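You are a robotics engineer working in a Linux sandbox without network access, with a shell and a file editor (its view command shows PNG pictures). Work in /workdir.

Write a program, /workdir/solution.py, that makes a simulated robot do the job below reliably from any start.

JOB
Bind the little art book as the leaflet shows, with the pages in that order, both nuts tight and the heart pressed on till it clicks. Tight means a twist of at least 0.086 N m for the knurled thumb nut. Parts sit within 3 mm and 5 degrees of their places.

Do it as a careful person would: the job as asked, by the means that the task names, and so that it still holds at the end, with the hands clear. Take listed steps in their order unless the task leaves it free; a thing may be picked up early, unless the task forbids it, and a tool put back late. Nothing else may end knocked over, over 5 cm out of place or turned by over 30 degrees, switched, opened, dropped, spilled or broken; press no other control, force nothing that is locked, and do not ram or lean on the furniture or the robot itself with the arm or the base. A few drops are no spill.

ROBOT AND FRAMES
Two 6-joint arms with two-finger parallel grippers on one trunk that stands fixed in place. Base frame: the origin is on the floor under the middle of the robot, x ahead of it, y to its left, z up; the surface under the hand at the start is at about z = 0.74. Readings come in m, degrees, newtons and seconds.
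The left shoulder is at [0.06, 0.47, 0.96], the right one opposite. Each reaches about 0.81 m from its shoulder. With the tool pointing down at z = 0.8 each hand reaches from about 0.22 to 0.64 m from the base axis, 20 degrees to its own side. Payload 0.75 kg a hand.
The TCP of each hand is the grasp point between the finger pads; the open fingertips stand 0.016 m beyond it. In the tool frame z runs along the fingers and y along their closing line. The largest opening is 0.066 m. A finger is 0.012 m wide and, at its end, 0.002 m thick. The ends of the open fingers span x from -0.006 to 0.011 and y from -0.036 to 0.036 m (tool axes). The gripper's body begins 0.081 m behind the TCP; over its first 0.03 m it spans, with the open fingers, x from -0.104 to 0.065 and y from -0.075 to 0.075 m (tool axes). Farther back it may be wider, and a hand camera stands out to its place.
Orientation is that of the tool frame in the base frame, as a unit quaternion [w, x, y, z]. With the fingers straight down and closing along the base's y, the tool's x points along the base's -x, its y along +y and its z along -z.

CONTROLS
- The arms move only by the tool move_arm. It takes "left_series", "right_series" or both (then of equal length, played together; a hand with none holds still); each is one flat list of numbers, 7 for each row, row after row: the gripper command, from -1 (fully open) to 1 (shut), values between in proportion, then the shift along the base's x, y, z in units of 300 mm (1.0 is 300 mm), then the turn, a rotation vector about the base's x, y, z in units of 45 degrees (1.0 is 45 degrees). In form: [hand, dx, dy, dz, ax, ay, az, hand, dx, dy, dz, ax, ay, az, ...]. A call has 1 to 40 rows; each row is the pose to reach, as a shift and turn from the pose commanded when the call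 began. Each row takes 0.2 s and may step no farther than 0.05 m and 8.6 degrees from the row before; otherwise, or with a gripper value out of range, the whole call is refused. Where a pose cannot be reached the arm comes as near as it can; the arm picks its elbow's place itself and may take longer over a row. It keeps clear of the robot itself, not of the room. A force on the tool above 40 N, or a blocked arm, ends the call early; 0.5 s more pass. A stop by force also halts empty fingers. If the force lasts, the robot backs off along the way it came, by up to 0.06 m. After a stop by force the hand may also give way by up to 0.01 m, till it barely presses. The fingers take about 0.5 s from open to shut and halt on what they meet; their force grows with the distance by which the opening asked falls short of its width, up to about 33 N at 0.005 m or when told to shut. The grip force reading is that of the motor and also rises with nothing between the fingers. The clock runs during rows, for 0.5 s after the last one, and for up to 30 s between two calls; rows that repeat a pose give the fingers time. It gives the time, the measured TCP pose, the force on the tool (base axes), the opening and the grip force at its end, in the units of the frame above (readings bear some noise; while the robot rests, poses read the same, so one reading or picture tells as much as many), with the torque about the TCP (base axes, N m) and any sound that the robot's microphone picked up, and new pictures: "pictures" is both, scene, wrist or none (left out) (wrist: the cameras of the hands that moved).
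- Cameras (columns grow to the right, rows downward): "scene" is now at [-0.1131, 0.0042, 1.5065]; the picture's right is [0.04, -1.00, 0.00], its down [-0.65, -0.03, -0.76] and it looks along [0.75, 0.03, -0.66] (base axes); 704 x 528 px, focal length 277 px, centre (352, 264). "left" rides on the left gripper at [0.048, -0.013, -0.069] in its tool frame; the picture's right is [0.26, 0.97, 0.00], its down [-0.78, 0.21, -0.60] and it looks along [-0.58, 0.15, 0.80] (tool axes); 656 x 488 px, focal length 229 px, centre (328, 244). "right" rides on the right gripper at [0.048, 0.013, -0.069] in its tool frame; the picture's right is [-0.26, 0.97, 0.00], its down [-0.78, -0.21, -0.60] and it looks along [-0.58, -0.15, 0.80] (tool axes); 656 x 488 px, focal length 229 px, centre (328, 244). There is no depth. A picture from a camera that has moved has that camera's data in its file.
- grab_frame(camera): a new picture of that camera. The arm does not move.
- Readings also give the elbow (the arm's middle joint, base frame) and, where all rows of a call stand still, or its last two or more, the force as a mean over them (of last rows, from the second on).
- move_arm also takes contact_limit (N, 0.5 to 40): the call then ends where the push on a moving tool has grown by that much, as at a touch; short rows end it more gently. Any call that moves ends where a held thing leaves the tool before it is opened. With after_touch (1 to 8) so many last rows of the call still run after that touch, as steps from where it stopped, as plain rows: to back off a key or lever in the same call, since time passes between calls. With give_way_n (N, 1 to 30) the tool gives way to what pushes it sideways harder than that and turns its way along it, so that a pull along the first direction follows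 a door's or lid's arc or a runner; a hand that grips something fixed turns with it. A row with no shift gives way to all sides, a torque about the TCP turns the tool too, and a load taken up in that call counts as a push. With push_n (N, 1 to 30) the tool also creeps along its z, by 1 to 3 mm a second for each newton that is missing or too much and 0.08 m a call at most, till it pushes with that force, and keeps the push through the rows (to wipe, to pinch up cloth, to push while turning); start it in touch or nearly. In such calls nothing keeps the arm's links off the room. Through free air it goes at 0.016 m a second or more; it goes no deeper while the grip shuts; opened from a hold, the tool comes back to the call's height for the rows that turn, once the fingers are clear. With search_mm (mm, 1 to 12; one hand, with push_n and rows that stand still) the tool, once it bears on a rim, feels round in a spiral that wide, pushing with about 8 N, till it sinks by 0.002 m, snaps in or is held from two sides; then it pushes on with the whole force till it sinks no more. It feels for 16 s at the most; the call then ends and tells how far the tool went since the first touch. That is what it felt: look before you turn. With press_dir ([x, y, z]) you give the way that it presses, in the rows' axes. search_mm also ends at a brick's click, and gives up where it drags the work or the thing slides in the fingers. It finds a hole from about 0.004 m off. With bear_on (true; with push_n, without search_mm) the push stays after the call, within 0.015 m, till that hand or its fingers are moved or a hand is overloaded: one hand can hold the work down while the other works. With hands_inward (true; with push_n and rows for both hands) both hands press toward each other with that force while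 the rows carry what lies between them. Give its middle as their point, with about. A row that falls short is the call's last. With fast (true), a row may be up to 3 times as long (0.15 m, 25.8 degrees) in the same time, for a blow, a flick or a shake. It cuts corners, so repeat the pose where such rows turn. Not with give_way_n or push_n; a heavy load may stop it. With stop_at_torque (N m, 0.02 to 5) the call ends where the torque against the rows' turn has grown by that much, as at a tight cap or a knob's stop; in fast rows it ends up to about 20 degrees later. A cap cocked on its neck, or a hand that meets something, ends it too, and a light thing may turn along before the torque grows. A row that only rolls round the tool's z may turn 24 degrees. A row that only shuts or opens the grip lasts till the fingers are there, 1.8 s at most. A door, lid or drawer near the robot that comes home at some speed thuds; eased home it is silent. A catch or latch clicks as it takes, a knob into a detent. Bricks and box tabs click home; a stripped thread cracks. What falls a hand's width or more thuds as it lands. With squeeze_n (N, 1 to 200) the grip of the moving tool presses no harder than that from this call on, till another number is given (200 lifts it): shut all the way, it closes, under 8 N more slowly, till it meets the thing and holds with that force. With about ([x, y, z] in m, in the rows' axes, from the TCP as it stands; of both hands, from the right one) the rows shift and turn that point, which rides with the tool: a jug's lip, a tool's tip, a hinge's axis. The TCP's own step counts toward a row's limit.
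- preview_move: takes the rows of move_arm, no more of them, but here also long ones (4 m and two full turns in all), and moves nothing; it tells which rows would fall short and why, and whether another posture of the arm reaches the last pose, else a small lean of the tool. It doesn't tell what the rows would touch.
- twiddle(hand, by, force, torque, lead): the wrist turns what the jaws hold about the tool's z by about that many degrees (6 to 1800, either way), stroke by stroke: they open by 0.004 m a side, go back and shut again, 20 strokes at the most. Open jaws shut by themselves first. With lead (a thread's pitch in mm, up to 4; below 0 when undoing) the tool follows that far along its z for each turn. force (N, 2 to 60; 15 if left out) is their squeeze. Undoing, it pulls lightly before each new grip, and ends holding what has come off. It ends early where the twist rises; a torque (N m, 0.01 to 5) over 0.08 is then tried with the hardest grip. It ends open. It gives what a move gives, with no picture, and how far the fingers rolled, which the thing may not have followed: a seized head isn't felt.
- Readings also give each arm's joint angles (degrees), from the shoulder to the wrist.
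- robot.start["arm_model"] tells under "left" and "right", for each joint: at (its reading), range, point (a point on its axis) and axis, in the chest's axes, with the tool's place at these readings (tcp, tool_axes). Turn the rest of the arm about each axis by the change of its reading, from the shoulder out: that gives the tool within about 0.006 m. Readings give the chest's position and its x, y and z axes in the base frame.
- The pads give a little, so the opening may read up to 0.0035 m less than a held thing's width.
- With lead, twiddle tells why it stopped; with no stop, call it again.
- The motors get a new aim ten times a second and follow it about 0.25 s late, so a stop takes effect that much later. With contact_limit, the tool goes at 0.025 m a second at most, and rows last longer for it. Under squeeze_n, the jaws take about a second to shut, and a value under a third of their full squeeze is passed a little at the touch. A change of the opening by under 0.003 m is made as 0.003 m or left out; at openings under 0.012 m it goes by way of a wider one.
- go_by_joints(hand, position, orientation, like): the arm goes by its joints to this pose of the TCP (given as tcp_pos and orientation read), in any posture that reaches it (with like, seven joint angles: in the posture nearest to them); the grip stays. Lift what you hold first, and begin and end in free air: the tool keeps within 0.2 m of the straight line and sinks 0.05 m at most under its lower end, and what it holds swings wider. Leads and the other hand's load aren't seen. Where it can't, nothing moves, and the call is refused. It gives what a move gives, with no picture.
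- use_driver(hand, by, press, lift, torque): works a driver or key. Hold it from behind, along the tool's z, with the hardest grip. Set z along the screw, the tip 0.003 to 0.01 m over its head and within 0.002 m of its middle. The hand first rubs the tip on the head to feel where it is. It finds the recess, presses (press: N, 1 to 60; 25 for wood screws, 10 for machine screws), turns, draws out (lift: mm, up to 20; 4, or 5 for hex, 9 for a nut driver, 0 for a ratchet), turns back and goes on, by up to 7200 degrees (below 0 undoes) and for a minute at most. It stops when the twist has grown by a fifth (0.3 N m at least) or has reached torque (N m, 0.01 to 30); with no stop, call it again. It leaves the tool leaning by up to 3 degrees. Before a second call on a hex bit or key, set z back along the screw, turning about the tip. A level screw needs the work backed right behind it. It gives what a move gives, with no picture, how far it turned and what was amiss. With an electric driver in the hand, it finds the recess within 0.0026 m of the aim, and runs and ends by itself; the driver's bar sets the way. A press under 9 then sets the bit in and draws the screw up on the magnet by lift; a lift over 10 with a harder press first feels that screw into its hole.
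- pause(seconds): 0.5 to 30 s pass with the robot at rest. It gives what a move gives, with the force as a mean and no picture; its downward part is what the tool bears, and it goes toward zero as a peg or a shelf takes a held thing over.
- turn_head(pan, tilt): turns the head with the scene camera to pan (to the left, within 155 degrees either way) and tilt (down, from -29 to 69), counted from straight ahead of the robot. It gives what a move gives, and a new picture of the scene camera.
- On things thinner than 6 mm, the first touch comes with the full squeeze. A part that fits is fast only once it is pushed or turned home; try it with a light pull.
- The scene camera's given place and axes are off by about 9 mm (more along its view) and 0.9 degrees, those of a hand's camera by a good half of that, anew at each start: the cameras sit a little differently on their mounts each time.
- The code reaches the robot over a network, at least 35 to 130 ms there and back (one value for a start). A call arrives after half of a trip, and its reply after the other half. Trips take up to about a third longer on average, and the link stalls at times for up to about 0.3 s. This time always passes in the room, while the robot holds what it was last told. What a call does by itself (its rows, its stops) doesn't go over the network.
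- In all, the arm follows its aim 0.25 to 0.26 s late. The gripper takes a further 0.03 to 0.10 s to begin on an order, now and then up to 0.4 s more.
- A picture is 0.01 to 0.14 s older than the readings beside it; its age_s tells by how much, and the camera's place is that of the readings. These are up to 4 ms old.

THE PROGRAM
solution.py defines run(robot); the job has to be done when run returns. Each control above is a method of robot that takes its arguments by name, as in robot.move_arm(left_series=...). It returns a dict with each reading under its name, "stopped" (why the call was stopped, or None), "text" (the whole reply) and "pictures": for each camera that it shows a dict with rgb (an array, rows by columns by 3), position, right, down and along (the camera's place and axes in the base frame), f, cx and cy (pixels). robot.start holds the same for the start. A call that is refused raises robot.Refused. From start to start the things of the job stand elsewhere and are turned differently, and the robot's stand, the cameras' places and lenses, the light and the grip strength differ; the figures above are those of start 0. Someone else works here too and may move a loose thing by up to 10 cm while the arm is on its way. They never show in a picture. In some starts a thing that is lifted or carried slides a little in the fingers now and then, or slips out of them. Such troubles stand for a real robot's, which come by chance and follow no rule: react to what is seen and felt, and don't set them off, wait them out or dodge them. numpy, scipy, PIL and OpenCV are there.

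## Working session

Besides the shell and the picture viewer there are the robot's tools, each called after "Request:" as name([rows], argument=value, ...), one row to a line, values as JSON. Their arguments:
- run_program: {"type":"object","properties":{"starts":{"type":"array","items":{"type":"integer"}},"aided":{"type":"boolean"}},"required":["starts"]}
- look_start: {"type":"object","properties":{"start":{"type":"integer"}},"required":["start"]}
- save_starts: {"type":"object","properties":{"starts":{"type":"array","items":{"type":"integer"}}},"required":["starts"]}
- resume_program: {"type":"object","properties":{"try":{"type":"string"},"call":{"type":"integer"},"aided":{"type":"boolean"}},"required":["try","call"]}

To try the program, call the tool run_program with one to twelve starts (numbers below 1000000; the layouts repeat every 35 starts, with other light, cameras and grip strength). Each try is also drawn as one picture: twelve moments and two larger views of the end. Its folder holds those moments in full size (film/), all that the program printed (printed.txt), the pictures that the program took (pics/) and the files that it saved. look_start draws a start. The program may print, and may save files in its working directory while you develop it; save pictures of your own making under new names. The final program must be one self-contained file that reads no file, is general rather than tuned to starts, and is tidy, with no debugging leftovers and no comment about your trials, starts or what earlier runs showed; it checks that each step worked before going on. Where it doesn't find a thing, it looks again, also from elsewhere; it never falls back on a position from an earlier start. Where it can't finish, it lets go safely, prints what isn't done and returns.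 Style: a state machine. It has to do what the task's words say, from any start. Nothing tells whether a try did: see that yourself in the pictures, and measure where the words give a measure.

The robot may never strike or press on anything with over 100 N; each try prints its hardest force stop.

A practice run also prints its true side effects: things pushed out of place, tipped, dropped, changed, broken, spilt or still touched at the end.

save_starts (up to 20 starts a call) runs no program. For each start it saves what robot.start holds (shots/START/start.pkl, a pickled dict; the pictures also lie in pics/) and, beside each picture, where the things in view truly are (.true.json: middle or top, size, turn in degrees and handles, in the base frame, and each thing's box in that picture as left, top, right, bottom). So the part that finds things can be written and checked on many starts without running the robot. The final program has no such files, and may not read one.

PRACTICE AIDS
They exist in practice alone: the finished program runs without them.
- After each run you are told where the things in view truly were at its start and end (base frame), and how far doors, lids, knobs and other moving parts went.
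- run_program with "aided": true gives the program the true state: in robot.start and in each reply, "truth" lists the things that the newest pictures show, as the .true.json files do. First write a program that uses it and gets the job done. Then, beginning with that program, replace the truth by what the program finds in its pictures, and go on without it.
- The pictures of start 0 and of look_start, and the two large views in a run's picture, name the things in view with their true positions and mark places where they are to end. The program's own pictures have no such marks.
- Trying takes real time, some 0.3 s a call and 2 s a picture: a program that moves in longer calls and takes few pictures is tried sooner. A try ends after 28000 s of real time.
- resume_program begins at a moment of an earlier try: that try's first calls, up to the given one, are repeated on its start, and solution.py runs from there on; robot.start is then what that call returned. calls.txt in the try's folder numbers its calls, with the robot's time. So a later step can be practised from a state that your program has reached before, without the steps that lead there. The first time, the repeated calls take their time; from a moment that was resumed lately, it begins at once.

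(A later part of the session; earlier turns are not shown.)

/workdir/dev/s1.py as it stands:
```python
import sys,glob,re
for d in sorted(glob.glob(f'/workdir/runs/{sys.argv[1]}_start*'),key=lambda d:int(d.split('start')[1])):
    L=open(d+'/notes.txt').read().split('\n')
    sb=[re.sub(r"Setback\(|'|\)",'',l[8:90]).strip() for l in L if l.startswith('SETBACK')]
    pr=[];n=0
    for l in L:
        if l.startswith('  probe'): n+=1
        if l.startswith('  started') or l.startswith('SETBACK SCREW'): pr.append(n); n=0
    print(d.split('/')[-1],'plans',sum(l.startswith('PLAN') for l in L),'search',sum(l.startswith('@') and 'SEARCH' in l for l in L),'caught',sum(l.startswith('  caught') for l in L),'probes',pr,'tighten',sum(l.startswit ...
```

Request:
run_program(starts=[70,87,89,110,106,107,108,109,112,116,118,123], aided=true)

```text
start 70: the program ran to its end; ended at 3083 s after 2127 calls; force stops 0; side effects: none; picture: runs/055_start70/film.png
truly, at the start (base frame, m): back cover middle [0.631, 0.186, 0.777], turned -95.0 degrees; painted page middle [0.528, 0.272, 0.756], turned -87.0 degrees; spacer strip middle [0.401, -0.226, 0.755], turned -89.0 degrees; painted page middle [0.424, 0.415, 0.756], turned -91.0 degrees; spacer strip middle [0.447, -0.225, 0.755], turned -89.0 degrees; painted page middle [0.536, -0.078, 0.756], turned -87.0 degrees; spacer strip middle [0.493, -0.224, 0.755], turned -89.0 degrees; painted page middle [0.624, 0.42, 0.756], turned -91.0 degrees; spacer strip middle [0.539, -0.223, 0.755], turned -89.0 degrees; painted page middle [0.436, -0.08, 0.756], turned -87.0 degrees; spacer strip middle [0.585, -0.221, 0.755], turned -89.0 degrees; painted page middle [0.428, 0.27, 0.756], turned -91.0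 degrees; spacer strip middle [0.631, -0.22, 0.755], turned -89.0 degrees; painted page middle [0.524, 0.417, 0.756], turned -87.0 degrees; spacer strip middle [0.677, -0.219, 0.755], turned -89.0 degrees; front cover middle [0.636, -0.075, 0.757], turned -89.0 degrees
truly, at the end (base frame, m): front cover middle [0.441, 0.153, 0.801], turned -108.0 degrees; knurled thumb nut middle [0.47, 0.18, 0.806], turned -126.0 degrees; knurled thumb nut middle [0.449, 0.111, 0.806], turned -114.0 degrees; resin heart middle [0.434, 0.155, 0.806], turned -108.0 degrees
The book is bound.

start 87: the program ran to its end; ended at 2321 s after 1693 calls; force stops 0; side effects: none; picture: runs/055_start87/film.png
truly, at the start (base frame, m): back cover middle [0.569, 0.348, 0.777], turned -172.0 degrees; painted page middle [0.446, 0.414, 0.756], turned -89.0 degrees; spacer strip middle [0.299, -0.079, 0.755], turned -91.0 degrees; painted page middle [0.348, 0.56, 0.756], turned -93.0 degrees; spacer strip middle [0.345, -0.08, 0.755], turned -91.0 degrees; painted page middle [0.439, 0.064, 0.756], turned -89.0 degrees; spacer strip middle [0.391, -0.08, 0.755], turned -91.0 degrees; painted page middle [0.548, 0.557, 0.756], turned -93.0 degrees; spacer strip middle [0.437, -0.081, 0.755], turned -91.0 degrees; painted page middle [0.339, 0.066, 0.756], turned -89.0 degrees; spacer strip middle [0.483, -0.082, 0.755], turned -91.0 degrees; painted page middle [0.346, 0.416, 0.756], turned -93.0 degrees; spacer strip middle [0.529, -0.083, 0.755], turned -91.0 degrees; painted page middle [0.448, 0.559, 0.756], turned -89.0 degrees; spacer strip middle [0.575, -0.084, 0.755], turned -91.0 degrees; front cover middle [0.539, 0.062, 0.757], turned -91.0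 degrees
truly, at the end (base frame, m): front cover middle [0.366, 0.299, 0.801], turned -106.0 degrees; knurled thumb nut middle [0.394, 0.328, 0.806], turned -28.0 degrees; knurled thumb nut middle [0.375, 0.258, 0.806], turned 118.0 degrees; resin heart middle [0.358, 0.301, 0.806], turned -105.0 degrees; binding board middle [0.442, 0.239, 0.746], turned -91.0 degrees
The book is bound.

start 89: the program ran to its end; ended at 2521 s after 1780 calls; force stops 0; side effects: none; picture: runs/055_start89/film.png
truly, at the start (base frame, m): back cover middle [0.503, 0.22, 0.777], turned -78.0 degrees; painted page middle [0.446, 0.385, 0.756], turned -89.0 degrees; spacer strip middle [0.301, -0.108, 0.755], turned -91.0 degrees; painted page middle [0.348, 0.531, 0.756], turned -93.0 degrees; spacer strip middle [0.347, -0.109, 0.755], turned -91.0 degrees; painted page middle [0.441, 0.035, 0.756], turned -89.0 degrees; spacer strip middle [0.393, -0.11, 0.755], turned -91.0 degrees; painted page middle [0.548, 0.528, 0.756], turned -93.0 degrees; spacer strip middle [0.439, -0.11, 0.755], turned -91.0 degrees; painted page middle [0.341, 0.036, 0.756], turned -89.0 degrees; spacer strip middle [0.485, -0.111, 0.755], turned -91.0 degrees; painted page middle [0.346, 0.386, 0.756], turned -93.0 degrees; spacer strip middle [0.531, -0.112, 0.755], turned -91.0 degrees; painted page middle [0.448, 0.53, 0.756], turned -89.0 degrees; spacer strip middle [0.577, -0.112, 0.755], turned -91.0 degrees; front cover middle [0.541, 0.033, 0.757], turned -91.0 degrees
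truly, at the end (base frame, m): front cover middle [0.388, 0.276, 0.801], turned -107.0 degrees; knurled thumb nut middle [0.417, 0.305, 0.806], turned -99.0 degrees; knurled thumb nut middle [0.397, 0.236, 0.806], turned 174.0 degrees; resin heart middle [0.381, 0.278, 0.806], turned -107.0 degrees; binding board middle [0.443, 0.21, 0.746], turned -91.0 degrees
The book is bound.

start 110: the program ran to its end; ended at 442 s after 240 calls; force stops 0; side effects: none; picture: runs/055_start110/film.png
truly, at the start (base frame, m): back cover middle [0.539, 0.111, 0.777], turned 144.0 degrees; painted page middle [0.43, 0.296, 0.756], turned -90.0 degrees; spacer strip middle [0.276, -0.195, 0.755], turned -92.0 degrees; painted page middle [0.335, 0.444, 0.756], turned -94.0 degrees; spacer strip middle [0.322, -0.196, 0.755], turned -92.0 degrees; painted page middle [0.419, -0.054, 0.756], turned -90.0 degrees; spacer strip middle [0.368, -0.198, 0.755], turned -92.0 degrees; painted page middle [0.535, 0.437, 0.756], turned -94.0 degrees; spacer strip middle [0.414, -0.199, 0.755], turned -92.0 degrees; painted page middle [0.319, -0.051, 0.756], turned -90.0 degrees; spacer strip middle [0.46, -0.201, 0.755], turned -92.0 degrees; painted page middle [0.33, 0.299, 0.756], turned -94.0 degrees; spacer strip middle [0.506, -0.202, 0.755], turned -92.0 degrees; painted page middle [0.435, 0.441, 0.756], turned -90.0 degrees; spacer strip middle [0.552, -0.204, 0.755], turned -92.0 degrees; front cover middle [0.519, -0.057, 0.757], turned -92.0 degrees
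truly, at the end (base frame, m): back cover middle [0.539, 0.111, 0.777], turned 144.0 degrees; painted page middle [0.43, 0.296, 0.756], turned -90.0 degrees; spacer strip middle [0.276, -0.195, 0.755], turned -92.0 degrees; painted page middle [0.335, 0.444, 0.756], turned -94.0 degrees; spacer strip middle [0.322, -0.196, 0.755], turned -92.0 degrees; painted page middle [0.419, -0.054, 0.756], turned -90.0 degrees; spacer strip middle [0.368, -0.198, 0.755], turned -92.0 degrees; painted page middle [0.535, 0.437, 0.756], turned -94.0 degrees; spacer strip middle [0.414, -0.199, 0.755], turned -92.0 degrees; painted page middle [0.319, -0.051, 0.756], turned -90.0 degrees; spacer strip middle [0.46, -0.201, 0.755], turned -92.0 degrees; painted page middle [0.33, 0.299, 0.756], turned -94.0 degrees; spacer strip middle [0.506, -0.202, 0.755], turned -92.0 degrees; painted page middle [0.435, 0.441, 0.756], turned -90.0 degrees; spacer strip middle [0.552, -0.204, 0.755], turned -92.0 degrees; front cover middle [0.519, -0.057, 0.757], turned -92.0 degrees
The nut cannot be found. Not done: blue page, purple page, pink page, orange page, yellow page, green page, red page, spacer, spacer, spacer, spacer, spacer, spacer, spacer, front cover, nut, nut, heart.

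start 106: the program ran to its end; ended at 2440 s after 1794 calls; force stops 0; side effects: none; picture: runs/055_start106/film.png
truly, at the start (base frame, m): back cover middle [0.516, 0.11, 0.777], turned -170.0 degrees; painted page middle [0.404, 0.288, 0.756], turned -87.0 degrees; spacer strip middle [0.278, -0.21, 0.755], turned -89.0 degrees; painted page middle [0.3, 0.431, 0.756], turned -91.0 degrees; spacer strip middle [0.324, -0.209, 0.755], turned -89.0 degrees; painted page middle [0.412, -0.062, 0.756], turned -87.0 degrees; spacer strip middle [0.37, -0.208, 0.755], turned -89.0 degrees; painted page middle [0.5, 0.436, 0.756], turned -91.0 degrees; spacer strip middle [0.416, -0.207, 0.755], turned -89.0 degrees; painted page middle [0.312, -0.064, 0.756], turned -87.0 degrees; spacer strip middle [0.462, -0.206, 0.755], turned -89.0 degrees; painted page middle [0.304, 0.286, 0.756], turned -91.0 degrees; spacer strip middle [0.508, -0.204, 0.755], turned -89.0 degrees; painted page middle [0.4, 0.433, 0.756], turned -87.0 degrees; spacer strip middle [0.554, -0.203, 0.755], turned -89.0 degrees; front cover middle [0.512, -0.059, 0.757], turned -89.0 degrees
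truly, at the end (base frame, m): front cover middle [0.259, 0.066, 0.801], turned -108.0 degrees; knurled thumb nut middle [0.267, 0.025, 0.806], turned 132.0 degrees; knurled thumb nut middle [0.289, 0.093, 0.805], turned 100.0 degrees; resin heart middle [0.252, 0.068, 0.806], turned -109.0 degrees
The book is bound.

start 107: the program ran to its end; ended at 2310 s after 1561 calls; force stops 0; side effects: none; picture: runs/055_start107/film.png
truly, at the start (base frame, m): back cover middle [0.571, 0.17, 0.777], turned 24.0 degrees; painted page middle [0.447, 0.307, 0.756], turned -92.0 degrees; spacer strip middle [0.275, -0.177, 0.755], turned -94.0 degrees; painted page middle [0.357, 0.458, 0.756], turned -96.0 degrees; spacer strip middle [0.321, -0.181, 0.755], turned -94.0 degrees; painted page middle [0.422, -0.042, 0.756], turned -92.0 degrees; spacer strip middle [0.366, -0.184, 0.755], turned -94.0 degrees; painted page middle [0.556, 0.445, 0.756], turned -96.0 degrees; spacer strip middle [0.412, -0.187, 0.755], turned -94.0 degrees; painted page middle [0.323, -0.035, 0.756], turned -92.0 degrees; spacer strip middle [0.458, -0.19, 0.755], turned -94.0 degrees; painted page middle [0.347, 0.314, 0.756], turned -96.0 degrees; spacer strip middle [0.504, -0.193, 0.755], turned -94.0 degrees; painted page middle [0.457, 0.451, 0.756], turned -92.0 degrees; spacer strip middle [0.55, -0.196, 0.755], turned -94.0 degrees; front cover middle [0.522, -0.049, 0.757], turned -94.0 degrees
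truly, at the end (base frame, m): front cover middle [0.303, 0.066, 0.801], turned -113.0 degrees; knurled thumb nut middle [0.307, 0.024, 0.806], turned 116.0 degrees; knurled thumb nut middle [0.334, 0.091, 0.806], turned 10.0 degrees; resin heart middle [0.296, 0.069, 0.806], turned -113.0 degrees
The book is bound.

start 108: the program ran to its end; ended at 2599 s after 1753 calls; force stops 0; side effects: none; picture: runs/055_start108/film.png
truly, at the start (base frame, m): back cover middle [0.418, 0.041, 0.777], turned -106.0 degrees; painted page middle [0.434, 0.214, 0.756], turned -87.0 degrees; spacer strip middle [0.304, -0.283, 0.755], turned -89.0 degrees; painted page middle [0.331, 0.357, 0.756], turned -91.0 degrees; spacer strip middle [0.35, -0.283, 0.755], turned -89.0 degrees; painted page middle [0.44, -0.136, 0.756], turned -87.0 degrees; spacer strip middle [0.396, -0.282, 0.755], turned -89.0 degrees; painted page middle [0.531, 0.361, 0.756], turned -91.0 degrees; spacer strip middle [0.442, -0.281, 0.755], turned -89.0 degrees; painted page middle [0.34, -0.138, 0.756], turned -87.0 degrees; spacer strip middle [0.488, -0.28, 0.755], turned -89.0 degrees; painted page middle [0.334, 0.212, 0.756], turned -91.0 degrees; spacer strip middle [0.534, -0.279, 0.755], turned -89.0 degrees; painted page middle [0.431, 0.359, 0.756], turned -87.0 degrees; spacer strip middle [0.58, -0.279, 0.755], turned -89.0 degrees; front cover middle [0.54, -0.134, 0.757], turned -89.0 degrees
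truly, at the end (base frame, m): front cover middle [0.31, 0.029, 0.801], turned -100.0 degrees; knurled thumb nut middle [0.335, 0.06, 0.805], turned -171.0 degrees; knurled thumb nut middle [0.323, -0.011, 0.807], turned 40.0 degrees; resin heart middle [0.302, 0.03, 0.806], turned -99.0 degrees
The book is bound.

start 109: the program ran to its end; ended at 596 s after 330 calls; force stops 0; side effects: none; picture: runs/055_start109/film.png
truly, at the start (base frame, m): back cover middle [0.339, 0.349, 0.777], turned -169.0 degrees; painted page middle [0.426, 0.465, 0.756], turned -88.0 degrees; spacer strip middle [0.291, -0.031, 0.755], turned -90.0 degrees; painted page middle [0.325, 0.61, 0.756], turned -92.0 degrees; spacer strip middle [0.337, -0.03, 0.755], turned -90.0 degrees; painted page middle [0.428, 0.115, 0.756], turned -88.0 degrees; spacer strip middle [0.383, -0.03, 0.755], turned -90.0 degrees; painted page middle [0.525, 0.611, 0.756], turned -92.0 degrees; spacer strip middle [0.429, -0.03, 0.755], turned -90.0 degrees; painted page middle [0.328, 0.115, 0.756], turned -88.0 degrees; spacer strip middle [0.475, -0.029, 0.755], turned -90.0 degrees; painted page middle [0.326, 0.465, 0.756], turned -92.0 degrees; spacer strip middle [0.521, -0.029, 0.755], turned -90.0 degrees; painted page middle [0.425, 0.61, 0.756], turned -88.0 degrees; spacer strip middle [0.567, -0.029, 0.755], turned -90.0 degrees; front cover middle [0.528, 0.116, 0.757], turned -90.0 degrees
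truly, at the end (base frame, m): back cover middle [0.341, 0.327, 0.777], turned -91.0 degrees; painted page middle [0.341, 0.328, 0.754], turned 89.0 degrees; spacer strip middle [0.291, -0.031, 0.755], turned -90.0 degrees; painted page middle [0.325, 0.61, 0.756], turned -92.0 degrees; spacer strip middle [0.337, -0.03, 0.755], turned -90.0 degrees; painted page middle [0.428, 0.115, 0.756], turned -88.0 degrees; spacer strip middle [0.383, -0.03, 0.755], turned -90.0 degrees; painted page middle [0.525, 0.611, 0.756], turned -92.0 degrees; spacer strip middle [0.429, -0.03, 0.755], turned -90.0 degrees; painted page middle [0.328, 0.115, 0.756], turned -88.0 degrees; spacer strip middle [0.475, -0.029, 0.755], turned -90.0 degrees; painted page middle [0.326, 0.465, 0.756], turned -92.0 degrees; spacer strip middle [0.521, -0.029, 0.755], turned -90.0 degrees; painted page middle [0.425, 0.61, 0.756], turned -88.0 degrees; spacer strip middle [0.567, -0.029, 0.755], turned -90.0 degrees; front cover middle [0.528, 0.116, 0.757], turned -90.0 degrees
The back cover cannot be found. Not done: blue page, purple page, pink page, orange page, yellow page, green page, red page, spacer, spacer, spacer, spacer, spacer, spacer, spacer, front cover, nut, nut, heart.

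start 112: the program ran to its end; ended at 2339 s after 1657 calls; force stops 0; side effects: none; picture: runs/055_start112/film.png
truly, at the start (base frame, m): back cover middle [0.375, 0.269, 0.777], turned -82.0 degrees; painted page middle [0.388, 0.425, 0.756], turned -90.0 degrees; spacer strip middle [0.237, -0.066, 0.755], turned -92.0 degrees; painted page middle [0.292, 0.572, 0.756], turned -94.0 degrees; spacer strip middle [0.283, -0.068, 0.755], turned -92.0 degrees; painted page middle [0.379, 0.075, 0.756], turned -90.0 degrees; spacer strip middle [0.329, -0.069, 0.755], turned -92.0 degrees; painted page middle [0.492, 0.567, 0.756], turned -94.0 degrees; spacer strip middle [0.375, -0.07, 0.755], turned -92.0 degrees; painted page middle [0.279, 0.078, 0.756], turned -90.0 degrees; spacer strip middle [0.421, -0.071, 0.755], turned -92.0 degrees; painted page middle [0.288, 0.428, 0.756], turned -94.0 degrees; spacer strip middle [0.467, -0.072, 0.755], turned -92.0 degrees; painted page middle [0.392, 0.57, 0.756], turned -90.0 degrees; spacer strip middle [0.513, -0.074, 0.755], turned -92.0 degrees; front cover middle [0.479, 0.072, 0.757], turned -92.0 degrees
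truly, at the end (base frame, m): front cover middle [0.363, 0.258, 0.801], turned -87.0 degrees; knurled thumb nut middle [0.381, 0.294, 0.806], turned -30.0 degrees; knurled thumb nut middle [0.385, 0.223, 0.807], turned 155.0 degrees; resin heart middle [0.355, 0.258, 0.806], turned -86.0 degrees; binding board middle [0.384, 0.25, 0.746], turned -92.0 degrees
The book is bound.

start 116: the program ran to its end; ended at 2505 s after 1583 calls; force stops 0; side effects: none; picture: runs/055_start116/film.png
truly, at the start (base frame, m): back cover middle [0.533, 0.157, 0.777], turned 13.0 degrees; painted page middle [0.386, 0.229, 0.756], turned -89.0 degrees; spacer strip middle [0.241, -0.264, 0.755], turned -91.0 degrees; painted page middle [0.288, 0.376, 0.756], turned -93.0 degrees; spacer strip middle [0.287, -0.264, 0.755], turned -91.0 degrees; painted page middle [0.381, -0.121, 0.756], turned -89.0 degrees; spacer strip middle [0.333, -0.265, 0.755], turned -91.0 degrees; painted page middle [0.488, 0.373, 0.756], turned -93.0 degrees; spacer strip middle [0.379, -0.266, 0.755], turned -91.0 degrees; painted page middle [0.281, -0.119, 0.756], turned -89.0 degrees; spacer strip middle [0.425, -0.266, 0.755], turned -91.0 degrees; painted page middle [0.286, 0.231, 0.756], turned -93.0 degrees; spacer strip middle [0.471, -0.267, 0.755], turned -91.0 degrees; painted page middle [0.388, 0.374, 0.756], turned -89.0 degrees; spacer strip middle [0.517, -0.267, 0.755], turned -91.0 degrees; front cover middle [0.481, -0.122, 0.757], turned -91.0 degrees
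truly, at the end (base frame, m): front cover middle [0.254, 0.029, 0.801], turned -109.0 degrees; knurled thumb nut middle [0.261, -0.012, 0.806], turned -9.0 degrees; knurled thumb nut middle [0.284, 0.056, 0.806], turned -73.0 degrees; resin heart middle [0.246, 0.032, 0.806], turned -109.0 degrees
The book is bound.

start 118: the program ran to its end; ended at 1500 s after 1038 calls; force stops 0; side effects: none; picture: runs/055_start118/film.png
truly, at the start (base frame, m): back cover middle [0.581, 0.149, 0.777], turned 28.0 degrees; painted page middle [0.428, 0.202, 0.756], turned -84.0 degrees; spacer strip middle [0.321, -0.301, 0.755], turned -86.0 degrees; painted page middle [0.319, 0.34, 0.756], turned -88.0 degrees; spacer strip middle [0.367, -0.298, 0.755], turned -86.0 degrees; painted page middle [0.45, -0.147, 0.756], turned -84.0 degrees; spacer strip middle [0.413, -0.295, 0.755], turned -86.0 degrees; painted page middle [0.518, 0.353, 0.756], turned -88.0 degrees; spacer strip middle [0.459, -0.292, 0.755], turned -86.0 degrees; painted page middle [0.35, -0.154, 0.756], turned -84.0 degrees; spacer strip middle [0.505, -0.289, 0.755], turned -86.0 degrees; painted page middle [0.328, 0.196, 0.756], turned -88.0 degrees; spacer strip middle [0.551, -0.286, 0.755], turned -86.0 degrees; painted page middle [0.418, 0.347, 0.756], turned -84.0 degrees; spacer strip middle [0.596, -0.283, 0.755], turned -86.0 degrees; front cover middle [0.549, -0.141, 0.757], turned -86.0 degrees
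truly, at the end (base frame, m): back cover middle [0.343, 0.077, 0.777], turned -78.0 degrees; painted page middle [0.342, 0.077, 0.755], turned -78.0 degrees; painted page middle [0.343, 0.077, 0.762], turned -78.0 degrees; painted page middle [0.343, 0.076, 0.768], turned -78.0 degrees; painted page middle [0.343, 0.077, 0.774], turned -78.0 degrees; painted page middle [0.343, 0.076, 0.781], turned -77.0 degrees; painted page middle [0.343, 0.077, 0.787], turned -78.0 degrees; painted page middle [0.343, 0.077, 0.794], turned -78.0 degrees; front cover middle [0.549, -0.141, 0.757], turned -86.0 degrees; knurled thumb nut middle [0.563, 0.039, 0.752], turned 166.0 degrees; resin heart middle [0.5, -0.044, 0.751], turned 3.0 degrees
The spacer cannot be found. Not done: spacer, front cover, nut, nut, heart.

start 123: the program ran to its end; ended at 2233 s after 1620 calls; force stops 0; side effects: none; picture: runs/055_start123/film.png
truly, at the start (base frame, m): back cover middle [0.484, 0.208, 0.777], turned -150.0 degrees; painted page middle [0.422, 0.396, 0.756], turned -86.0 degrees; spacer strip middle [0.304, -0.105, 0.755], turned -88.0 degrees; painted page middle [0.316, 0.536, 0.756], turned -90.0 degrees; spacer strip middle [0.35, -0.103, 0.755], turned -88.0 degrees; painted page middle [0.436, 0.046, 0.756], turned -86.0 degrees; spacer strip middle [0.396, -0.101, 0.755], turned -88.0 degrees; painted page middle [0.516, 0.544, 0.756], turned -90.0 degrees; spacer strip middle [0.442, -0.099, 0.755], turned -88.0 degrees; painted page middle [0.336, 0.042, 0.756], turned -86.0 degrees; spacer strip middle [0.488, -0.097, 0.755], turned -88.0 degrees; painted page middle [0.322, 0.391, 0.756], turned -90.0 degrees; spacer strip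 middle [0.534, -0.095, 0.755], turned -88.0 degrees; painted page middle [0.416, 0.54, 0.756], turned -86.0 degrees; spacer strip middle [0.58, -0.093, 0.755], turned -88.0 degrees; front cover middle [0.536, 0.05, 0.757], turned -88.0 degrees
truly, at the end (base frame, m): front cover middle [0.369, 0.268, 0.801], turned -98.0 degrees; knurled thumb nut middle [0.384, 0.229, 0.806], turned 4.0 degrees; knurled thumb nut middle [0.393, 0.301, 0.806], turned -57.0 degrees; resin heart middle [0.361, 0.269, 0.806], turned -98.0 degrees; binding board middle [0.429, 0.221, 0.746], turned -88.0 degrees
The book is bound.
```

```bash
cd /workdir; python3 dev/s1.py 055; echo ---110; grep -v "home\|homed" runs/055_start110/notes.txt | grep -v "examine spacer\|examine.*page" | cut -c1-200 | head -120
```

```text
055_start70 plans 37 search 4 caught 10 probes [2, 2] tighten 23 snd ['snap'] ['PICK the fingers do not get round the spacer', 'DRAG the fingers have not closed on the front cover', 'DRAG the fingers have not closed on the front cover', 'PICK the hand does not come to rest over the front cover']
055_start87 plans 23 search 0 caught 12 probes [2, 2] tighten 23 snd ['snap'] []
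055_start89 plans 27 search 3 caught 13 probes [2, 2] tighten 22 snd ['snap'] ['SET_DOWN something lies under the back cover', 'SET_DOWN something lies under the back cover', 'SET_DOWN something lies under the back cover', 'SET_DOWN something lies under the back cover']
055_start106 plans 19 search 0 caught 13 probes [7, 2] tighten 22 snd ['snap'] []
055_start107 plans 21 search 1 caught 10 probes [2, 2] tighten 22 snd ['snap'] []
055_start108 plans 22 search 1 caught 20 probes [2, 2] tighten 24 snd ['snap'] ['PICK the fingers have not closed on the nut']
055_start109 plans 4 search 2 caught 0 probes [] tighten 0 snd [] ['THREAD a move was cut short: stopped in row 11 (left hand: the held thin', 'SEAT a move was cut short: stopped in row 14 (left hand: the held thing', 'SEAT a move was cut short: stopped in row 3 (left hand: the held thing l']
055_start110 plans 1 search 3 caught 0 probes [] tighten 0 snd [] []
055_start112 plans 24 search 0 caught 12 probes [2, 2] tighten 22 snd ['snap'] []
055_start116 plans 23 search 1 caught 4 probes [2, 2] tighten 22 snd ['snap'] ['THREAD a move was cut short: stopped in row 10 (left hand: the held thin']
055_start118 plans 21 search 4 caught 10 probes [] tighten 0 snd ['thud, thud'] ['THREAD a move was cut short: stopped in row 9 (right hand: the held thin']
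055_start123 plans 22 search 0 caught 8 probes [4, 2] tighten 21 snd ['snap'] []
---110
   examine back cover 6 141 0.36 [2.44 1.39] [522.78  94.61 755.76] [  6.45  -0.77 144.14]
   examine back cover 6 182 0.44 [0.07 0.91] [324.46 515.85 746.47] [-3.8   0.15 -1.91]
   examine back cover 6 139 0.34 [0.24 0.48] [454.27 471.25 749.29] [  4.29  -0.35 178.1 ]
   examine back cover 6 174 0.42 [0.28 0.95] [510.19 266.   761.78] [ 11.48   0.04 177.75]
   examine back cover 6 136 0.34 [0.04 0.74] [270.36 334.9  747.16] [-16.53  -0.08  87.94]
   examine back cover 6 14 0.05 [0.61 0.16] [259.23  86.68 758.81] [  3.1   -8.85 -46.76]
   examine back cover 6 89 0.24 [0.05 0.48] [267.09 225.11 745.6 ] [-1.99 -0.34 87.73]
   examine back cover 6 141 0.36 [2.44 1.39] [522.78  94.61 755.76] [  6.45  -0.77 144.14]
   examine back cover 6 41 0.11 [1.03 1.43] [537.88 -52.32 748.88] [  1.54  -0.49 -92.3 ]
   examine back cover 6 6 0.02 [0.45 0.37] [ 255.42 -216.85  753.47] [ 0.13 -0.84 87.23]
   examine back cover 6 172 0.41 [0.29 0.95] [510.19 266.02 761.73] [ 11.47  -0.06 177.8 ]
   examine back cover 6 111 0.32 [0.27 1.09] [509.8  473.   749.39] [-14.74   1.01 -89.64]
   examine back cover 6 182 0.44 [0.07 0.92] [324.52 515.89 746.3 ] [-4.34  0.25 -1.87]
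   examine front cover 6 180 0.47 [0.24 1.58 1.49 1.48] [522.18  94.46 751.39] [  1.12   0.47 144.08]
   examine front cover 6 94 0.26 [0.48 0.78 0.26 1.13] [495.45 471.94 753.95] [ -0.21   1.18 -93.29]
   examine front cover 6 213 0.51 [0.05 0.69 1.51 0.87] [321.78 476.33 744.25] [ -0.77  -0.1  177.95]
   examine front cover 6 203 0.48 [0.12 1.21 1.3  0.65] [509.66 265.25 755.98] [  4.73  -0.33 177.97]
   examine front cover 6 85 0.22 [0.14 0.4  0.9  0.85] [323.97 403.61 759.71] [ 5.67 -1.96 -3.58]
   examine front cover 6 128 0.31 [0.09 0.42 0.87 1.11] [315.27 332.25 756.35] [ -0.29   4.43 -93.77]
   examine front cover 4 24 0.09 [1.72 0.74 0.13 0.22] [203.09  73.86 757.36] [21.63 -1.66 60.15]
   examine front cover 6 183 0.47 [0.24 1.58 1.49 1.48] [522.17  94.48 751.41] [  1.16   0.51 144.07]
   examine front cover 6 34 0.09 [2.66 1.57 1.65 1.65] [533.38 -58.22 755.82] [  0.39  -0.61 -92.65]
   examine front cover 6 9 0.02 [2.52 1.22 0.86 0.14] [ 295.83 -221.3   755.11] [  0.29  -0.52 -92.17]
   examine front cover 6 208 0.5 [0.12 1.21 1.3  0.65] [509.57 265.26 756.54] [  5.32  -0.28 177.96]
   examine front cover 6 111 0.32 [0.35 1.16 1.09 0.86] [510.   472.36 755.19] [ -0.71   3.01 -90.08]
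   examine front cover 6 107 0.28 [0.31 0.99 1.03 1.03] [352.84 476.45 752.37] [-3.7  -1.13 89.9 ]
   examine nut 6 124 0.72 [3.11] [517.9  242.4  757.07] [-1.55 -2.27  0.03]
   examine nut 6 115 0.77 [2.48] [273.23  98.49 758.51] [0.75 3.1  0.02]
   examine heart 6 106 0.67 [3.17] [359.49 128.25 757.39] [-0.89 -0.39 25.7 ]
lost ['back cover', 'front cover']
@ 78 PLAN 184
@ 78 SEARCH 185
   examine heart 4 86 0.74 [3.04] [359.17 128.54 757.42] [-7.41  0.12 25.55]
   examine back cover 4 199 0.91 [5.63 1.79] [522.58  94.19 751.98] [  1.38  -0.74 144.18]
   examine front cover 4 162 0.6 [0.16 0.47 1.6  0.27] [510.03 265.67 754.95] [  3.95  -1.46 179.38]
   examine front cover 3 71 0.37 [0.08 1.32 1.65 1.27] [347.21 264.08 756.  ] [ 1.23  2.79 89.42]
   examine front cover 2 33 0.33 [0.29 0.65 0.53 0.69] [391.29 -17.76 755.48] [  3.26   0.59 -90.05]
   examine front cover 3 51 0.27 [0.19 0.83 0.34 0.63] [535.7  209.63 751.42] [ 1.04 -0.91 88.41]
   examine front cover 2 17 0.14 [0.43 1.23 0.06 0.16] [490.27 -21.85 750.62] [  3.1   -1.43 177.38]
   examine front cover 2 35 0.28 [0.1  0.26 0.74 1.12] [313.57 266.96 755.32] [ -2.68  -3.68 -90.11]
   examine front cover 4 68 0.27 [0.12 0.36 0.51 0.34] [484.13 257.96 750.82] [ 6.62 -0.06 -2.22]
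   examine front cover 3 68 0.36 [0.08 1.31 1.64 1.25] [347.18 264.14 755.69] [ 1.26  2.51 89.43]
   examine front cover 3 102 0.53 [0.21 0.2  1.65 0.21] [526.93 305.21 751.86] [-3.64 -0.09 -2.29]
   examine front cover 4 168 0.62 [0.16 0.47 1.6  0.27] [510.02 265.68 754.95] [  3.97  -1.42 179.35]
   examine front cover 1 21 0.54 [0.12 0.96 1.03 2.13] [397.31 -24.36 754.09] [ 0.02 -3.02 -0.06]
   examine front cover 4 79 0.34 [0.09 1.32 1.44 1.24] [401.45 261.7  755.76] [  1.39  -2.22 -93.92]
   examine front cover 3 52 0.27 [0.19 0.83 0.34 0.63] [535.86 209.64 751.24] [ 1.15 -1.06 88.47]
   examine front cover 2 21 0.18 [0.4  1.2  0.06 0.25] [495.17 -23.05 748.85] [ -3.22   1.79 178.45]
   examine front cover 2 36 0.29 [3.13 0.78 0.01 0.05] [284.69 267.32 753.09] [  1.67  -0.48 -93.81]
   examine front cover 1 0 0.0 [2.39 0.03 0.34 0.03] [271.48  44.53 754.  ] [  0.   0. -84.]
   examine front cover 4 169 0.63 [0.16 0.47 1.6  0.27] [510.03 265.69 754.97] [  4.02  -1.43 179.35]
   examine front cover 3 68 0.36 [0.08 1.31 1.64 1.25] [347.18 264.14 755.69] [ 1.26  2.51 89.43]
   examine front cover 4 168 0.62 [0.16 0.47 1.6  0.27] [510.02 265.68 754.95] [  3.97  -1.42 179.35]
   examine front cover 1 21 0.54 [0.12 0.96 1.03 2.13] [397.31 -24.36 754.09] [ 0.02 -3.02 -0.06]
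   examine front cover 4 79 0.34 [0.09 1.32 1.44 1.24] [401.45 261.7  755.76] [  1.39  -2.22 -93.92]
   examine front cover 3 52 0.27 [0.19 0.83 0.34 0.63] [535.86 209.64 751.24] [ 1.15 -1.06 88.47]
   examine front cover 2 21 0.18 [0.4  1.2  0.06 0.25] [495.17 -23.05 748.85] [ -3.22   1.79 178.45]
   examine front cover 2 36 0.29 [3.13 0.78 0.01 0.05] [284.69 267.32 753.09] [  1.67  -0.48 -93.81]
   examine front cover 1 0 0.0 [2.39 0.03 0.34 0.03] [271.48  44.53 754.  ] [  0.   0. -84.]
   examine front cover 4 169 0.63 [0.16 0.47 1.6  0.27] [510.03 265.69 754.97] [  4.02  -1.43 179.35]
   examine front cover 3 68 0.36 [0.08 1.31 1.64 1.25] [347.18 264.14 755.69] [ 1.26  2.51 89.43]
   examine front cover 4 162 0.6 [0.16 0.47 1.6  0.27] [510.03 265.72 755.09] [  4.17  -1.51 179.41]
   examine front cover 3 68 0.36 [0.08 1.31 1.66 1.3 ] [346.92 264.44 756.65] [ 1.07  3.66 89.07]
   examine front cover 1 20 0.36 [0.07 0.18 0.52 0.  ] [325.45 -55.73 763.86] [  0.94   2.67 179.42]
   examine front cover 3 48 0.25 [0.19 0.84 0.34 0.63] [535.71 209.53 751.68] [ 1.37 -0.97 88.38]
   examine front cover 3 7 0.05 [0.78 0.32 0.33 0.18] [267.02  40.41 763.71] [  0.04   0.11 169.83]
   examine front cover 3 21 0.14 [0.35 0.36 1.1  1.11] [489.99  20.79 757.23] [-1.71  1.72 -2.78]
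   examine front cover 2 38 0.31 [3.13 0.88 0.01 0.04] [286.91 261.02 761.93] [  1.37  -1.06 -93.51]
   examine front cover 4 162 0.6 [0.16 0.47 1.6  0.27] [510.03 265.72 755.09] [  4.17  -1.51 179.41]
   examine front cover 4 59 0.25 [0.08 1.33 1.56 1.29] [402.35 274.78 754.58] [  0.18  -0.23 -94.35]
  searched 0.12 5 ['front cover']
@ 94 LOCATE 206
   examine back cover 2 128 0.93 [4.09 1.91] [522.66  94.17 751.17] [  0.13  -0.19 144.03]
  located [ 0.16  0.02 -0.83] [ 0.01  0.23 -0.14]
@ 99 PLAN 210
@ 99 SEARCH 210
   examine back cover 3 164 0.9 [6.19 1.59] [522.76  94.47 751.23] [  1.19  -0.27 144.17]
   examine heart 4 83 0.71 [3.06] [358.99 128.85 757.79] [-11.07   0.2   25.68]
   examine front cover 4 162 0.6 [0.16 0.37 1.53 0.25] [510.22 265.51 754.61] [  3.44  -1.31 179.22]
   examine front cover 2 21 0.19 [0.2  0.24 0.67 0.75] [334.4  -16.22 752.22] [-2.37  1.19 89.29]
   examine front cover 2 20 0.17 [0.31 1.28 0.08 0.18] [490.06 -21.9  750.87] [ -0.23  -1.28 177.47]
   examine front cover 3 66 0.35 [0.13 1.09 1.31 0.91] [347.15 263.85 755.9 ] [ 1.13  2.75 89.39]
   examine front cover 3 51 0.27 [0.34 0.85 0.21 0.53] [537.22 209.56 749.83] [ 2.16 -2.7  89.01]
   examine front cover 2 45 0.37 [0.11 0.21 0.42 0.74] [312.25 266.12 753.55] [ -0.97  -1.35 -91.56]
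   examine front cover 4 77 0.32 [0.14 0.4  0.5  0.34] [490.91 257.65 751.98] [-0.1  -0.04 -2.27]
   examine front cover 3 70 0.37 [0.13 1.08 1.3  0.91] [347.15 263.76 755.63] [ 1.06  2.46 89.44]
   examine front cover 3 92 0.49 [0.22 0.19 1.55 0.21] [530.74 264.28 754.21] [  2.59   0.44 177.29]
   examine front cover 2 20 0.17 [0.31 1.28 0.08 0.18] [490.06 -21.9  750.87] [ -0.23  -1.28 177.47]
   examine front cover 4 166 0.62 [0.16 0.37 1.52 0.25] [510.09 265.38 754.84] [  3.56  -1.13 179.  ]
   examine front cover 3 67 0.35 [0.13 1.08 1.3  0.91] [347.19 263.88 755.58] [ 1.14  2.49 89.46]
   examine front cover 1 19 0.33 [0.13 0.15 0.38 0.  ] [327.7  -20.88 754.12] [-1.2  -2.55 -0.56]
   examine front cover 2 20 0.17 [0.31 1.28 0.08 0.18] [490.06 -21.9  750.87] [ -0.23  -1.28 177.47]
   examine front cover 3 50 0.26 [0.34 0.84 0.21 0.52] [537.44 209.55 749.71] [ 2.29 -2.74 89.07]
   examine front cover 2 37 0.3 [3.15 0.56 0.01 0.03] [284.76 267.21 753.29] [  1.63  -1.03 -93.62]
   examine front cover 1 5 0.11 [3.18 0.14 0.26 0.02] [278.92  30.41 753.99] [  0.01  -0.   -99.19]
   examine front cover 3 70 0.37 [0.13 1.08 1.3  0.91] [347.15 263.76 755.63] [ 1.06  2.46 89.44]
   examine front cover 4 163 0.61 [0.16 0.38 1.52 0.25] [510.14 265.37 754.55] [  3.21  -1.21 179.11]
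   examine front cover 3 25 0.15 [0.85 0.61 0.57 0.16] [535.47  16.3  755.54] [  1.6    0.1  -91.84]
   examine front cover 4 166 0.62 [0.16 0.37 1.52 0.25] [510.09 265.38 754.84] [  3.56  -1.13 179.  ]
   examine front cover 3 67 0.35 [0.13 1.08 1.3  0.91] [347.19 263.88 755.58] [ 1.14  2.49 89.46]
   examine front cover 1 19 0.33 [0.13 0.15 0.38 0.  ] [327.7  -20.88 754.12] [-1.2  -2.55 -0.56]
   examine front cover 2 20 0.17 [0.31 1.28 0.08 0.18] [490.06 -21.9  750.87] [ -0.23  -1.28 177.47]
   examine front cover 3 50 0.26 [0.34 0.84 0.21 0.52] [537.44 209.55 749.71] [ 2.29 -2.74 89.07]
   examine front cover 2 37 0.3 [3.15 0.56 0.01 0.03] [284.76 267.21 753.29] [  1.63  -1.03 -93.62]
   examine front cover 1 5 0.11 [3.18 0.14 0.26 0.02] [278.92  30.41 753.99] [  0.01  -0.   -99.19]
   examine front cover 3 70 0.37 [0.13 1.08 1.3  0.91] [347.15 263.76 755.63] [ 1.06  2.46 89.44]
   examine front cover 4 163 0.61 [0.16 0.38 1.52 0.25] [510.14 265.37 754.55] [  3.21  -1.21 179.11]
   examine front cover 3 25 0.15 [0.85 0.61 0.57 0.16] [535.47  16.3  755.54] [  1.6    0.1  -91.84]
   examine front cover 4 166 0.62 [0.16 0.38 1.52 0.24] [510.19 265.35 754.09] [  2.69  -1.36 179.18]
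   examine front cover 3 70 0.37 [0.13 1.09 1.31 0.91] [347.18 263.84 755.85] [ 1.17  2.69 89.42]
   examine front cover 1 18 0.33 [0.2  0.08 0.28 0.  ] [325.26 -15.06 763.82] [-0.86 -2.56 -0.52]
   examine front cover 3 54 0.28 [0.34 0.84 0.21 0.52] [537.38 209.59 749.73] [ 2.29 -2.74 89.03]
   examine front cover 3 22 0.15 [0.27 0.29 1.29 1.11] [490.1  20.5 756.3] [-1.67  1.66 -2.6 ]
   examine front cover 3 7 0.05 [0.57 0.27 0.38 0.11] [267.09  43.73 765.45] [ -1.38   1.14 175.7 ]
   examine front cover 1 22 0.29 [3.14 0.54 0.01 0.03] [287.21 258.78 764.06] [  1.76  -0.67 -93.65]
   examine front cover 4 166 0.62 [0.16 0.38 1.52 0.24] [510.19 265.35 754.09] [  2.69  -1.36 179.18]
   examine front cover 4 63 0.27 [0.12 1.05 1.3  1.26] [402.17 273.84 757.22] [  2.85   0.25 -94.21]
  searched 0.12 5 ['front cover']
   examine back cover 6 261 0.79 [6.06 1.53] [522.42  94.33 752.32] [  1.47  -0.56 144.21]
   examine nut 5 114 0.86 [3.36] [518.9  242.68 756.73] [-1.51  5.29 -0.04]
```

```bash
cd /workdir; echo ---109; grep -v "home\|homed" runs/055_start109/notes.txt | cut -c1-200 | sed -n '1,110p'
```

```text
---109
   examine spacer 6 288 0.88 [7.54 3.16] [526.62 -30.69 757.38] [ 0.11 -0.48 90.57]
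   examine spacer 6 288 0.84 [10.54  3.14] [481.82 -31.41 756.69] [-1.5  -0.98 90.13]
   examine spacer 6 247 0.77 [4.34 3.16] [572.22 -30.52 757.04] [-0.1  -0.37 90.36]
   examine spacer 6 408 0.93 [10.27  3.11] [298.   -32.03 756.71] [ 1.08 -0.01 90.11]
   examine spacer 6 368 0.89 [11.23  3.12] [436.08 -31.4  756.41] [ 1.42 -0.28 90.12]
   examine spacer 6 375 0.87 [10.11  3.11] [390.08 -31.64 755.98] [ 0.93  0.13 90.08]
   examine spacer 6 368 0.89 [9.22 3.12] [344.17 -32.05 757.2 ] [-0.12 -0.14 90.04]
   examine back cover 6 324 0.9 [3.83 1.82] [351.14 326.62 751.71] [  -0.2    -0.05 -169.28]
   examine front cover 6 172 0.56 [2.43 2.06 2.04 2.06] [556.07 112.27 756.62] [  0.43   0.31 -89.64]
   examine nut 6 136 0.81 [3.48] [500.41 455.41 757.07] [-1.88  1.23 -0.02]
   examine nut 6 139 0.81 [3.23] [594.57 262.33 757.09] [-1.55  2.78 -0.04]
   examine heart 6 115 0.67 [3.31] [543.74 383.86 755.84] [  -0.48   -0.52 -178.57]
lost []
@ 78 LOCATE 167
   examine back cover 2 124 0.87 [2.52 1.93] [351.01 326.54 751.67] [  -0.01   -0.18 -169.23]
  located [-0.12 -0.09 -0.33] [-0.03  0.18  0.05]
@ 84 PLAN 176
site [348.33 332.66 751.88]
PLAN nut left SET_DOWN [500.41 455.41 757.07] [498.04 404.28 757.77] 0.0
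@ 84 LOOK 193
   examine nut 2 54 0.84 [3.34] [500.18 455.26 756.86] [-1.88  0.87 -0.01]
  seen [-0.23 -0.16 -0.21] [-0.   -0.37  0.01]
@ 89 PICK 196
  sunk 0.04 [ 1.03  0.36 -0.04]
  gripped 19.6 33.1
  lifted 19.6
@ 101 SET_DOWN 202
  in hand 14 0.82 [-0.63 -0.14 -0.86  0.    0.    0.  ]
  set down -0.36 -2.25
@ 113 PLAN 209
PLAN back cover left BIND [347.26 346.18 752.  ] [368.33 332.74 751.88] 0.39
@ 113 LOOK 210
   examine back cover 2 125 0.87 [3.72 1.94] [350.89 326.62 751.11] [  -0.43   -0.42 -169.28]
  seen [-0.13  0.1   0.  ] [ 0.    0.   -0.05]
@ 119 PICK 217
  sunk 0.26 [ 0.58 -0.71 -0.26]
  gripped 3.6 33.0
  lifted 3.6
@ 129 SET_DOWN 222
  set down 0.44 -30.37
@ 142 LOCATE 228
   examine back cover 2 129 0.91 [3.27 1.85] [369.71 332.44 751.21] [ -0.7    0.06 -89.75]
  located [ 1.39 -0.31 -0.66] [0.06 0.7  0.02]
@ 147 PLAN 233
PLAN blue page left BIND [435.02 462.94 755.5 ] [369.68 332.44 757.5 ] 0.0
@ 147 LOOK 234
   examine blue page 2 160 0.92 [6.97 1.97] [454.93 463.65 755.01] [ -0.     0.09 -87.78]
  seen [-0.07 -0.08 -0.49] [ 0.09  0.01 -0.05]
@ 152 PICK 238
  sunk -0.6 [ 1.72 -0.63  0.6 ]
  gripped 57.2 16.4
  lifted 57.2
@ 163 THREAD 242
  in hand 73 0.92 [-0.78  0.03 -0.92 -0.06 -0.24  0.23]
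  beside 63.25 [-36. -48.  20.] -0.0
   STOPPED stopped in row 11 (left hand): the held thing left the tool; the commanded pose is now the measured one []
SETBACK THREAD Setback('a move was cut short: stopped in row 11 (left hand): the held thing left the tool; the commanded pose is now the measured one') 
@ 165 RECOVER 244
@ 168 SEARCH 245
   examine back cover 4 146 0.67 [3.93 1.42] [369.67 332.99 751.4 ] [ -0.78  -0.17 -89.62]
   examine blue page 2 167 0.97 [4.41 1.93] [299.1  341.73 753.01] [-10.32   3.    92.27]
  searched 0.12 5 []
@ 183 LOCATE 256
   examine back cover 2 62 0.44 [2.62 1.24] [369.9  332.47 751.  ] [ -0.7   -0.25 -89.84]
  located [ 0.27 -0.51 -1.  ] [-0.26  0.7  -0.22]
@ 188 PLAN 259
PLAN blue page left BIND [318.75 342.69 756.59] [369.87 332.46 757.5 ] 0.31
@ 188 LOOK 260
   examine blue page 2 154 0.94 [4.97 1.97] [299.23 341.79 752.83] [-9.79  3.23 92.18]
  seen [ 0.13  0.06 -0.18] [-0.24  0.52 -0.12]
@ 193 PICK 266
  sunk -0.22 [ 0.5  -1.46  0.22]
  gripped 57.2 16.1
  lifted 57.2
@ 204 THREAD 270
  in hand 62 0.78 [-1.44  0.03 -1.53  0.37 -0.41 -0.08]
  beside 77.36 [-30.  42.  35.] 15.0
  in hand 77 0.96 [-1.63  0.13 -1.5   0.83 -0.27  0.08]
  posts [0.82 0.94] [-0.23 -0.02 -0.7 ] 0.33
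  threaded [-0.19  0.83  3.01] 0.52 [-1.4 -0.3  5.3]
@ 225 SEAT 282
  seated 81 0.88 [-0.5   0.09  3.03] [ 3.21 -0.02 -0.17]
  seated 145 0.87 [-0.44 -0.1   2.89] [ 2.96  0.12 -0.11]
   STOPPED stopped in row 14 (left hand): the held thing left the tool; the commanded pose is now the measured one []
SETBACK SEAT Setback('a move was cut short: stopped in row 14 (left hand): the held thing left the tool; the commanded pose is now the measured one') 
@ 234 RECOVER 290
@ 237 SEAT 291
  seated 80 0.87 [-0.44  0.13  3.06] [ 3.09 -0.23 -0.75]
  seated 142 0.86 [ 0.   -0.05  2.9 ] [ 3.13 -0.12 -0.75]
   STOPPED stopped in row 3 (left hand): the held thing left the tool; the commanded pose is now the measured one []
SETBACK SEAT Setback('a move was cut short: stopped in row 3 (left hand): the held thing left the tool; the commanded pose is now the measured one') 
@ 247 RECOVER 299
@ 250 SEAT 300
  seated 82 0.89 [ 0.45 -8.91  2.78] [ 2.88 -0.05 -2.3 ]
  seated 147 0.88 [ 0.62 -8.96  3.05] [ 3.01  0.   -2.3 ]
@ 257 LOCATE 303
   examine back cover 2 1 0.01 [0.   0.12] [332.1  342.22 752.  ] [ 0.   0.  80.9]
   examine back cover 2 1 0.01 [0.   0.25] [397.88 352.17 751.99] [  0.   -0.  -74.8]
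   examine back cover 2 1 0.01 [0.   0.02] [329.05 321.24 752.  ] [ -0.    -0.   101.33]
   examine back cover 2 13 0.09 [0.01 0.38] [324.71 356.67 749.81] [-11.78   4.26  80.7 ]
   examine back cover 2 3 0.02 [0.   0.19] [336.92 346.4  751.81] [ 0.08  0.06 76.53]
   examine back cover 2 1 0.01 [0.   0.04] [391.16 344.51 751.94] [ -0.    -0.01 -46.84]
   examine back cover 2 1 0.01 [0.01 0.05] [354.67 330.36 752.  ] [  0.     0.   -65.02]
   examine back cover 2 15 0.11 [0.   0.42] [338.18 348.55 758.52] [-1.1  -4.61 87.73]
   examine back cover 2 1 0.01 [0.01 0.18] [381.07 334.36 751.99] [   0.      0.   -108.99]
   examine back cover 2 1 0.01 [0.   0.04] [391.95 341.42 751.85] [  0.01   0.01 -51.13]
   examine back cover 2 1 0.01 [0.05 0.1 ] [302.33 301.13 752.  ] [  0.     0.   118.62]
   examine back cover 2 5 0.04 [0.02 0.38] [316.3  363.05 753.24] [-5.4  -0.4  61.97]
   examine back cover 2 3 0.02 [0.   0.12] [396.24 322.02 754.73] [  -0.15   -1.81 -127.75]
@ 262 SEARCH 306
```

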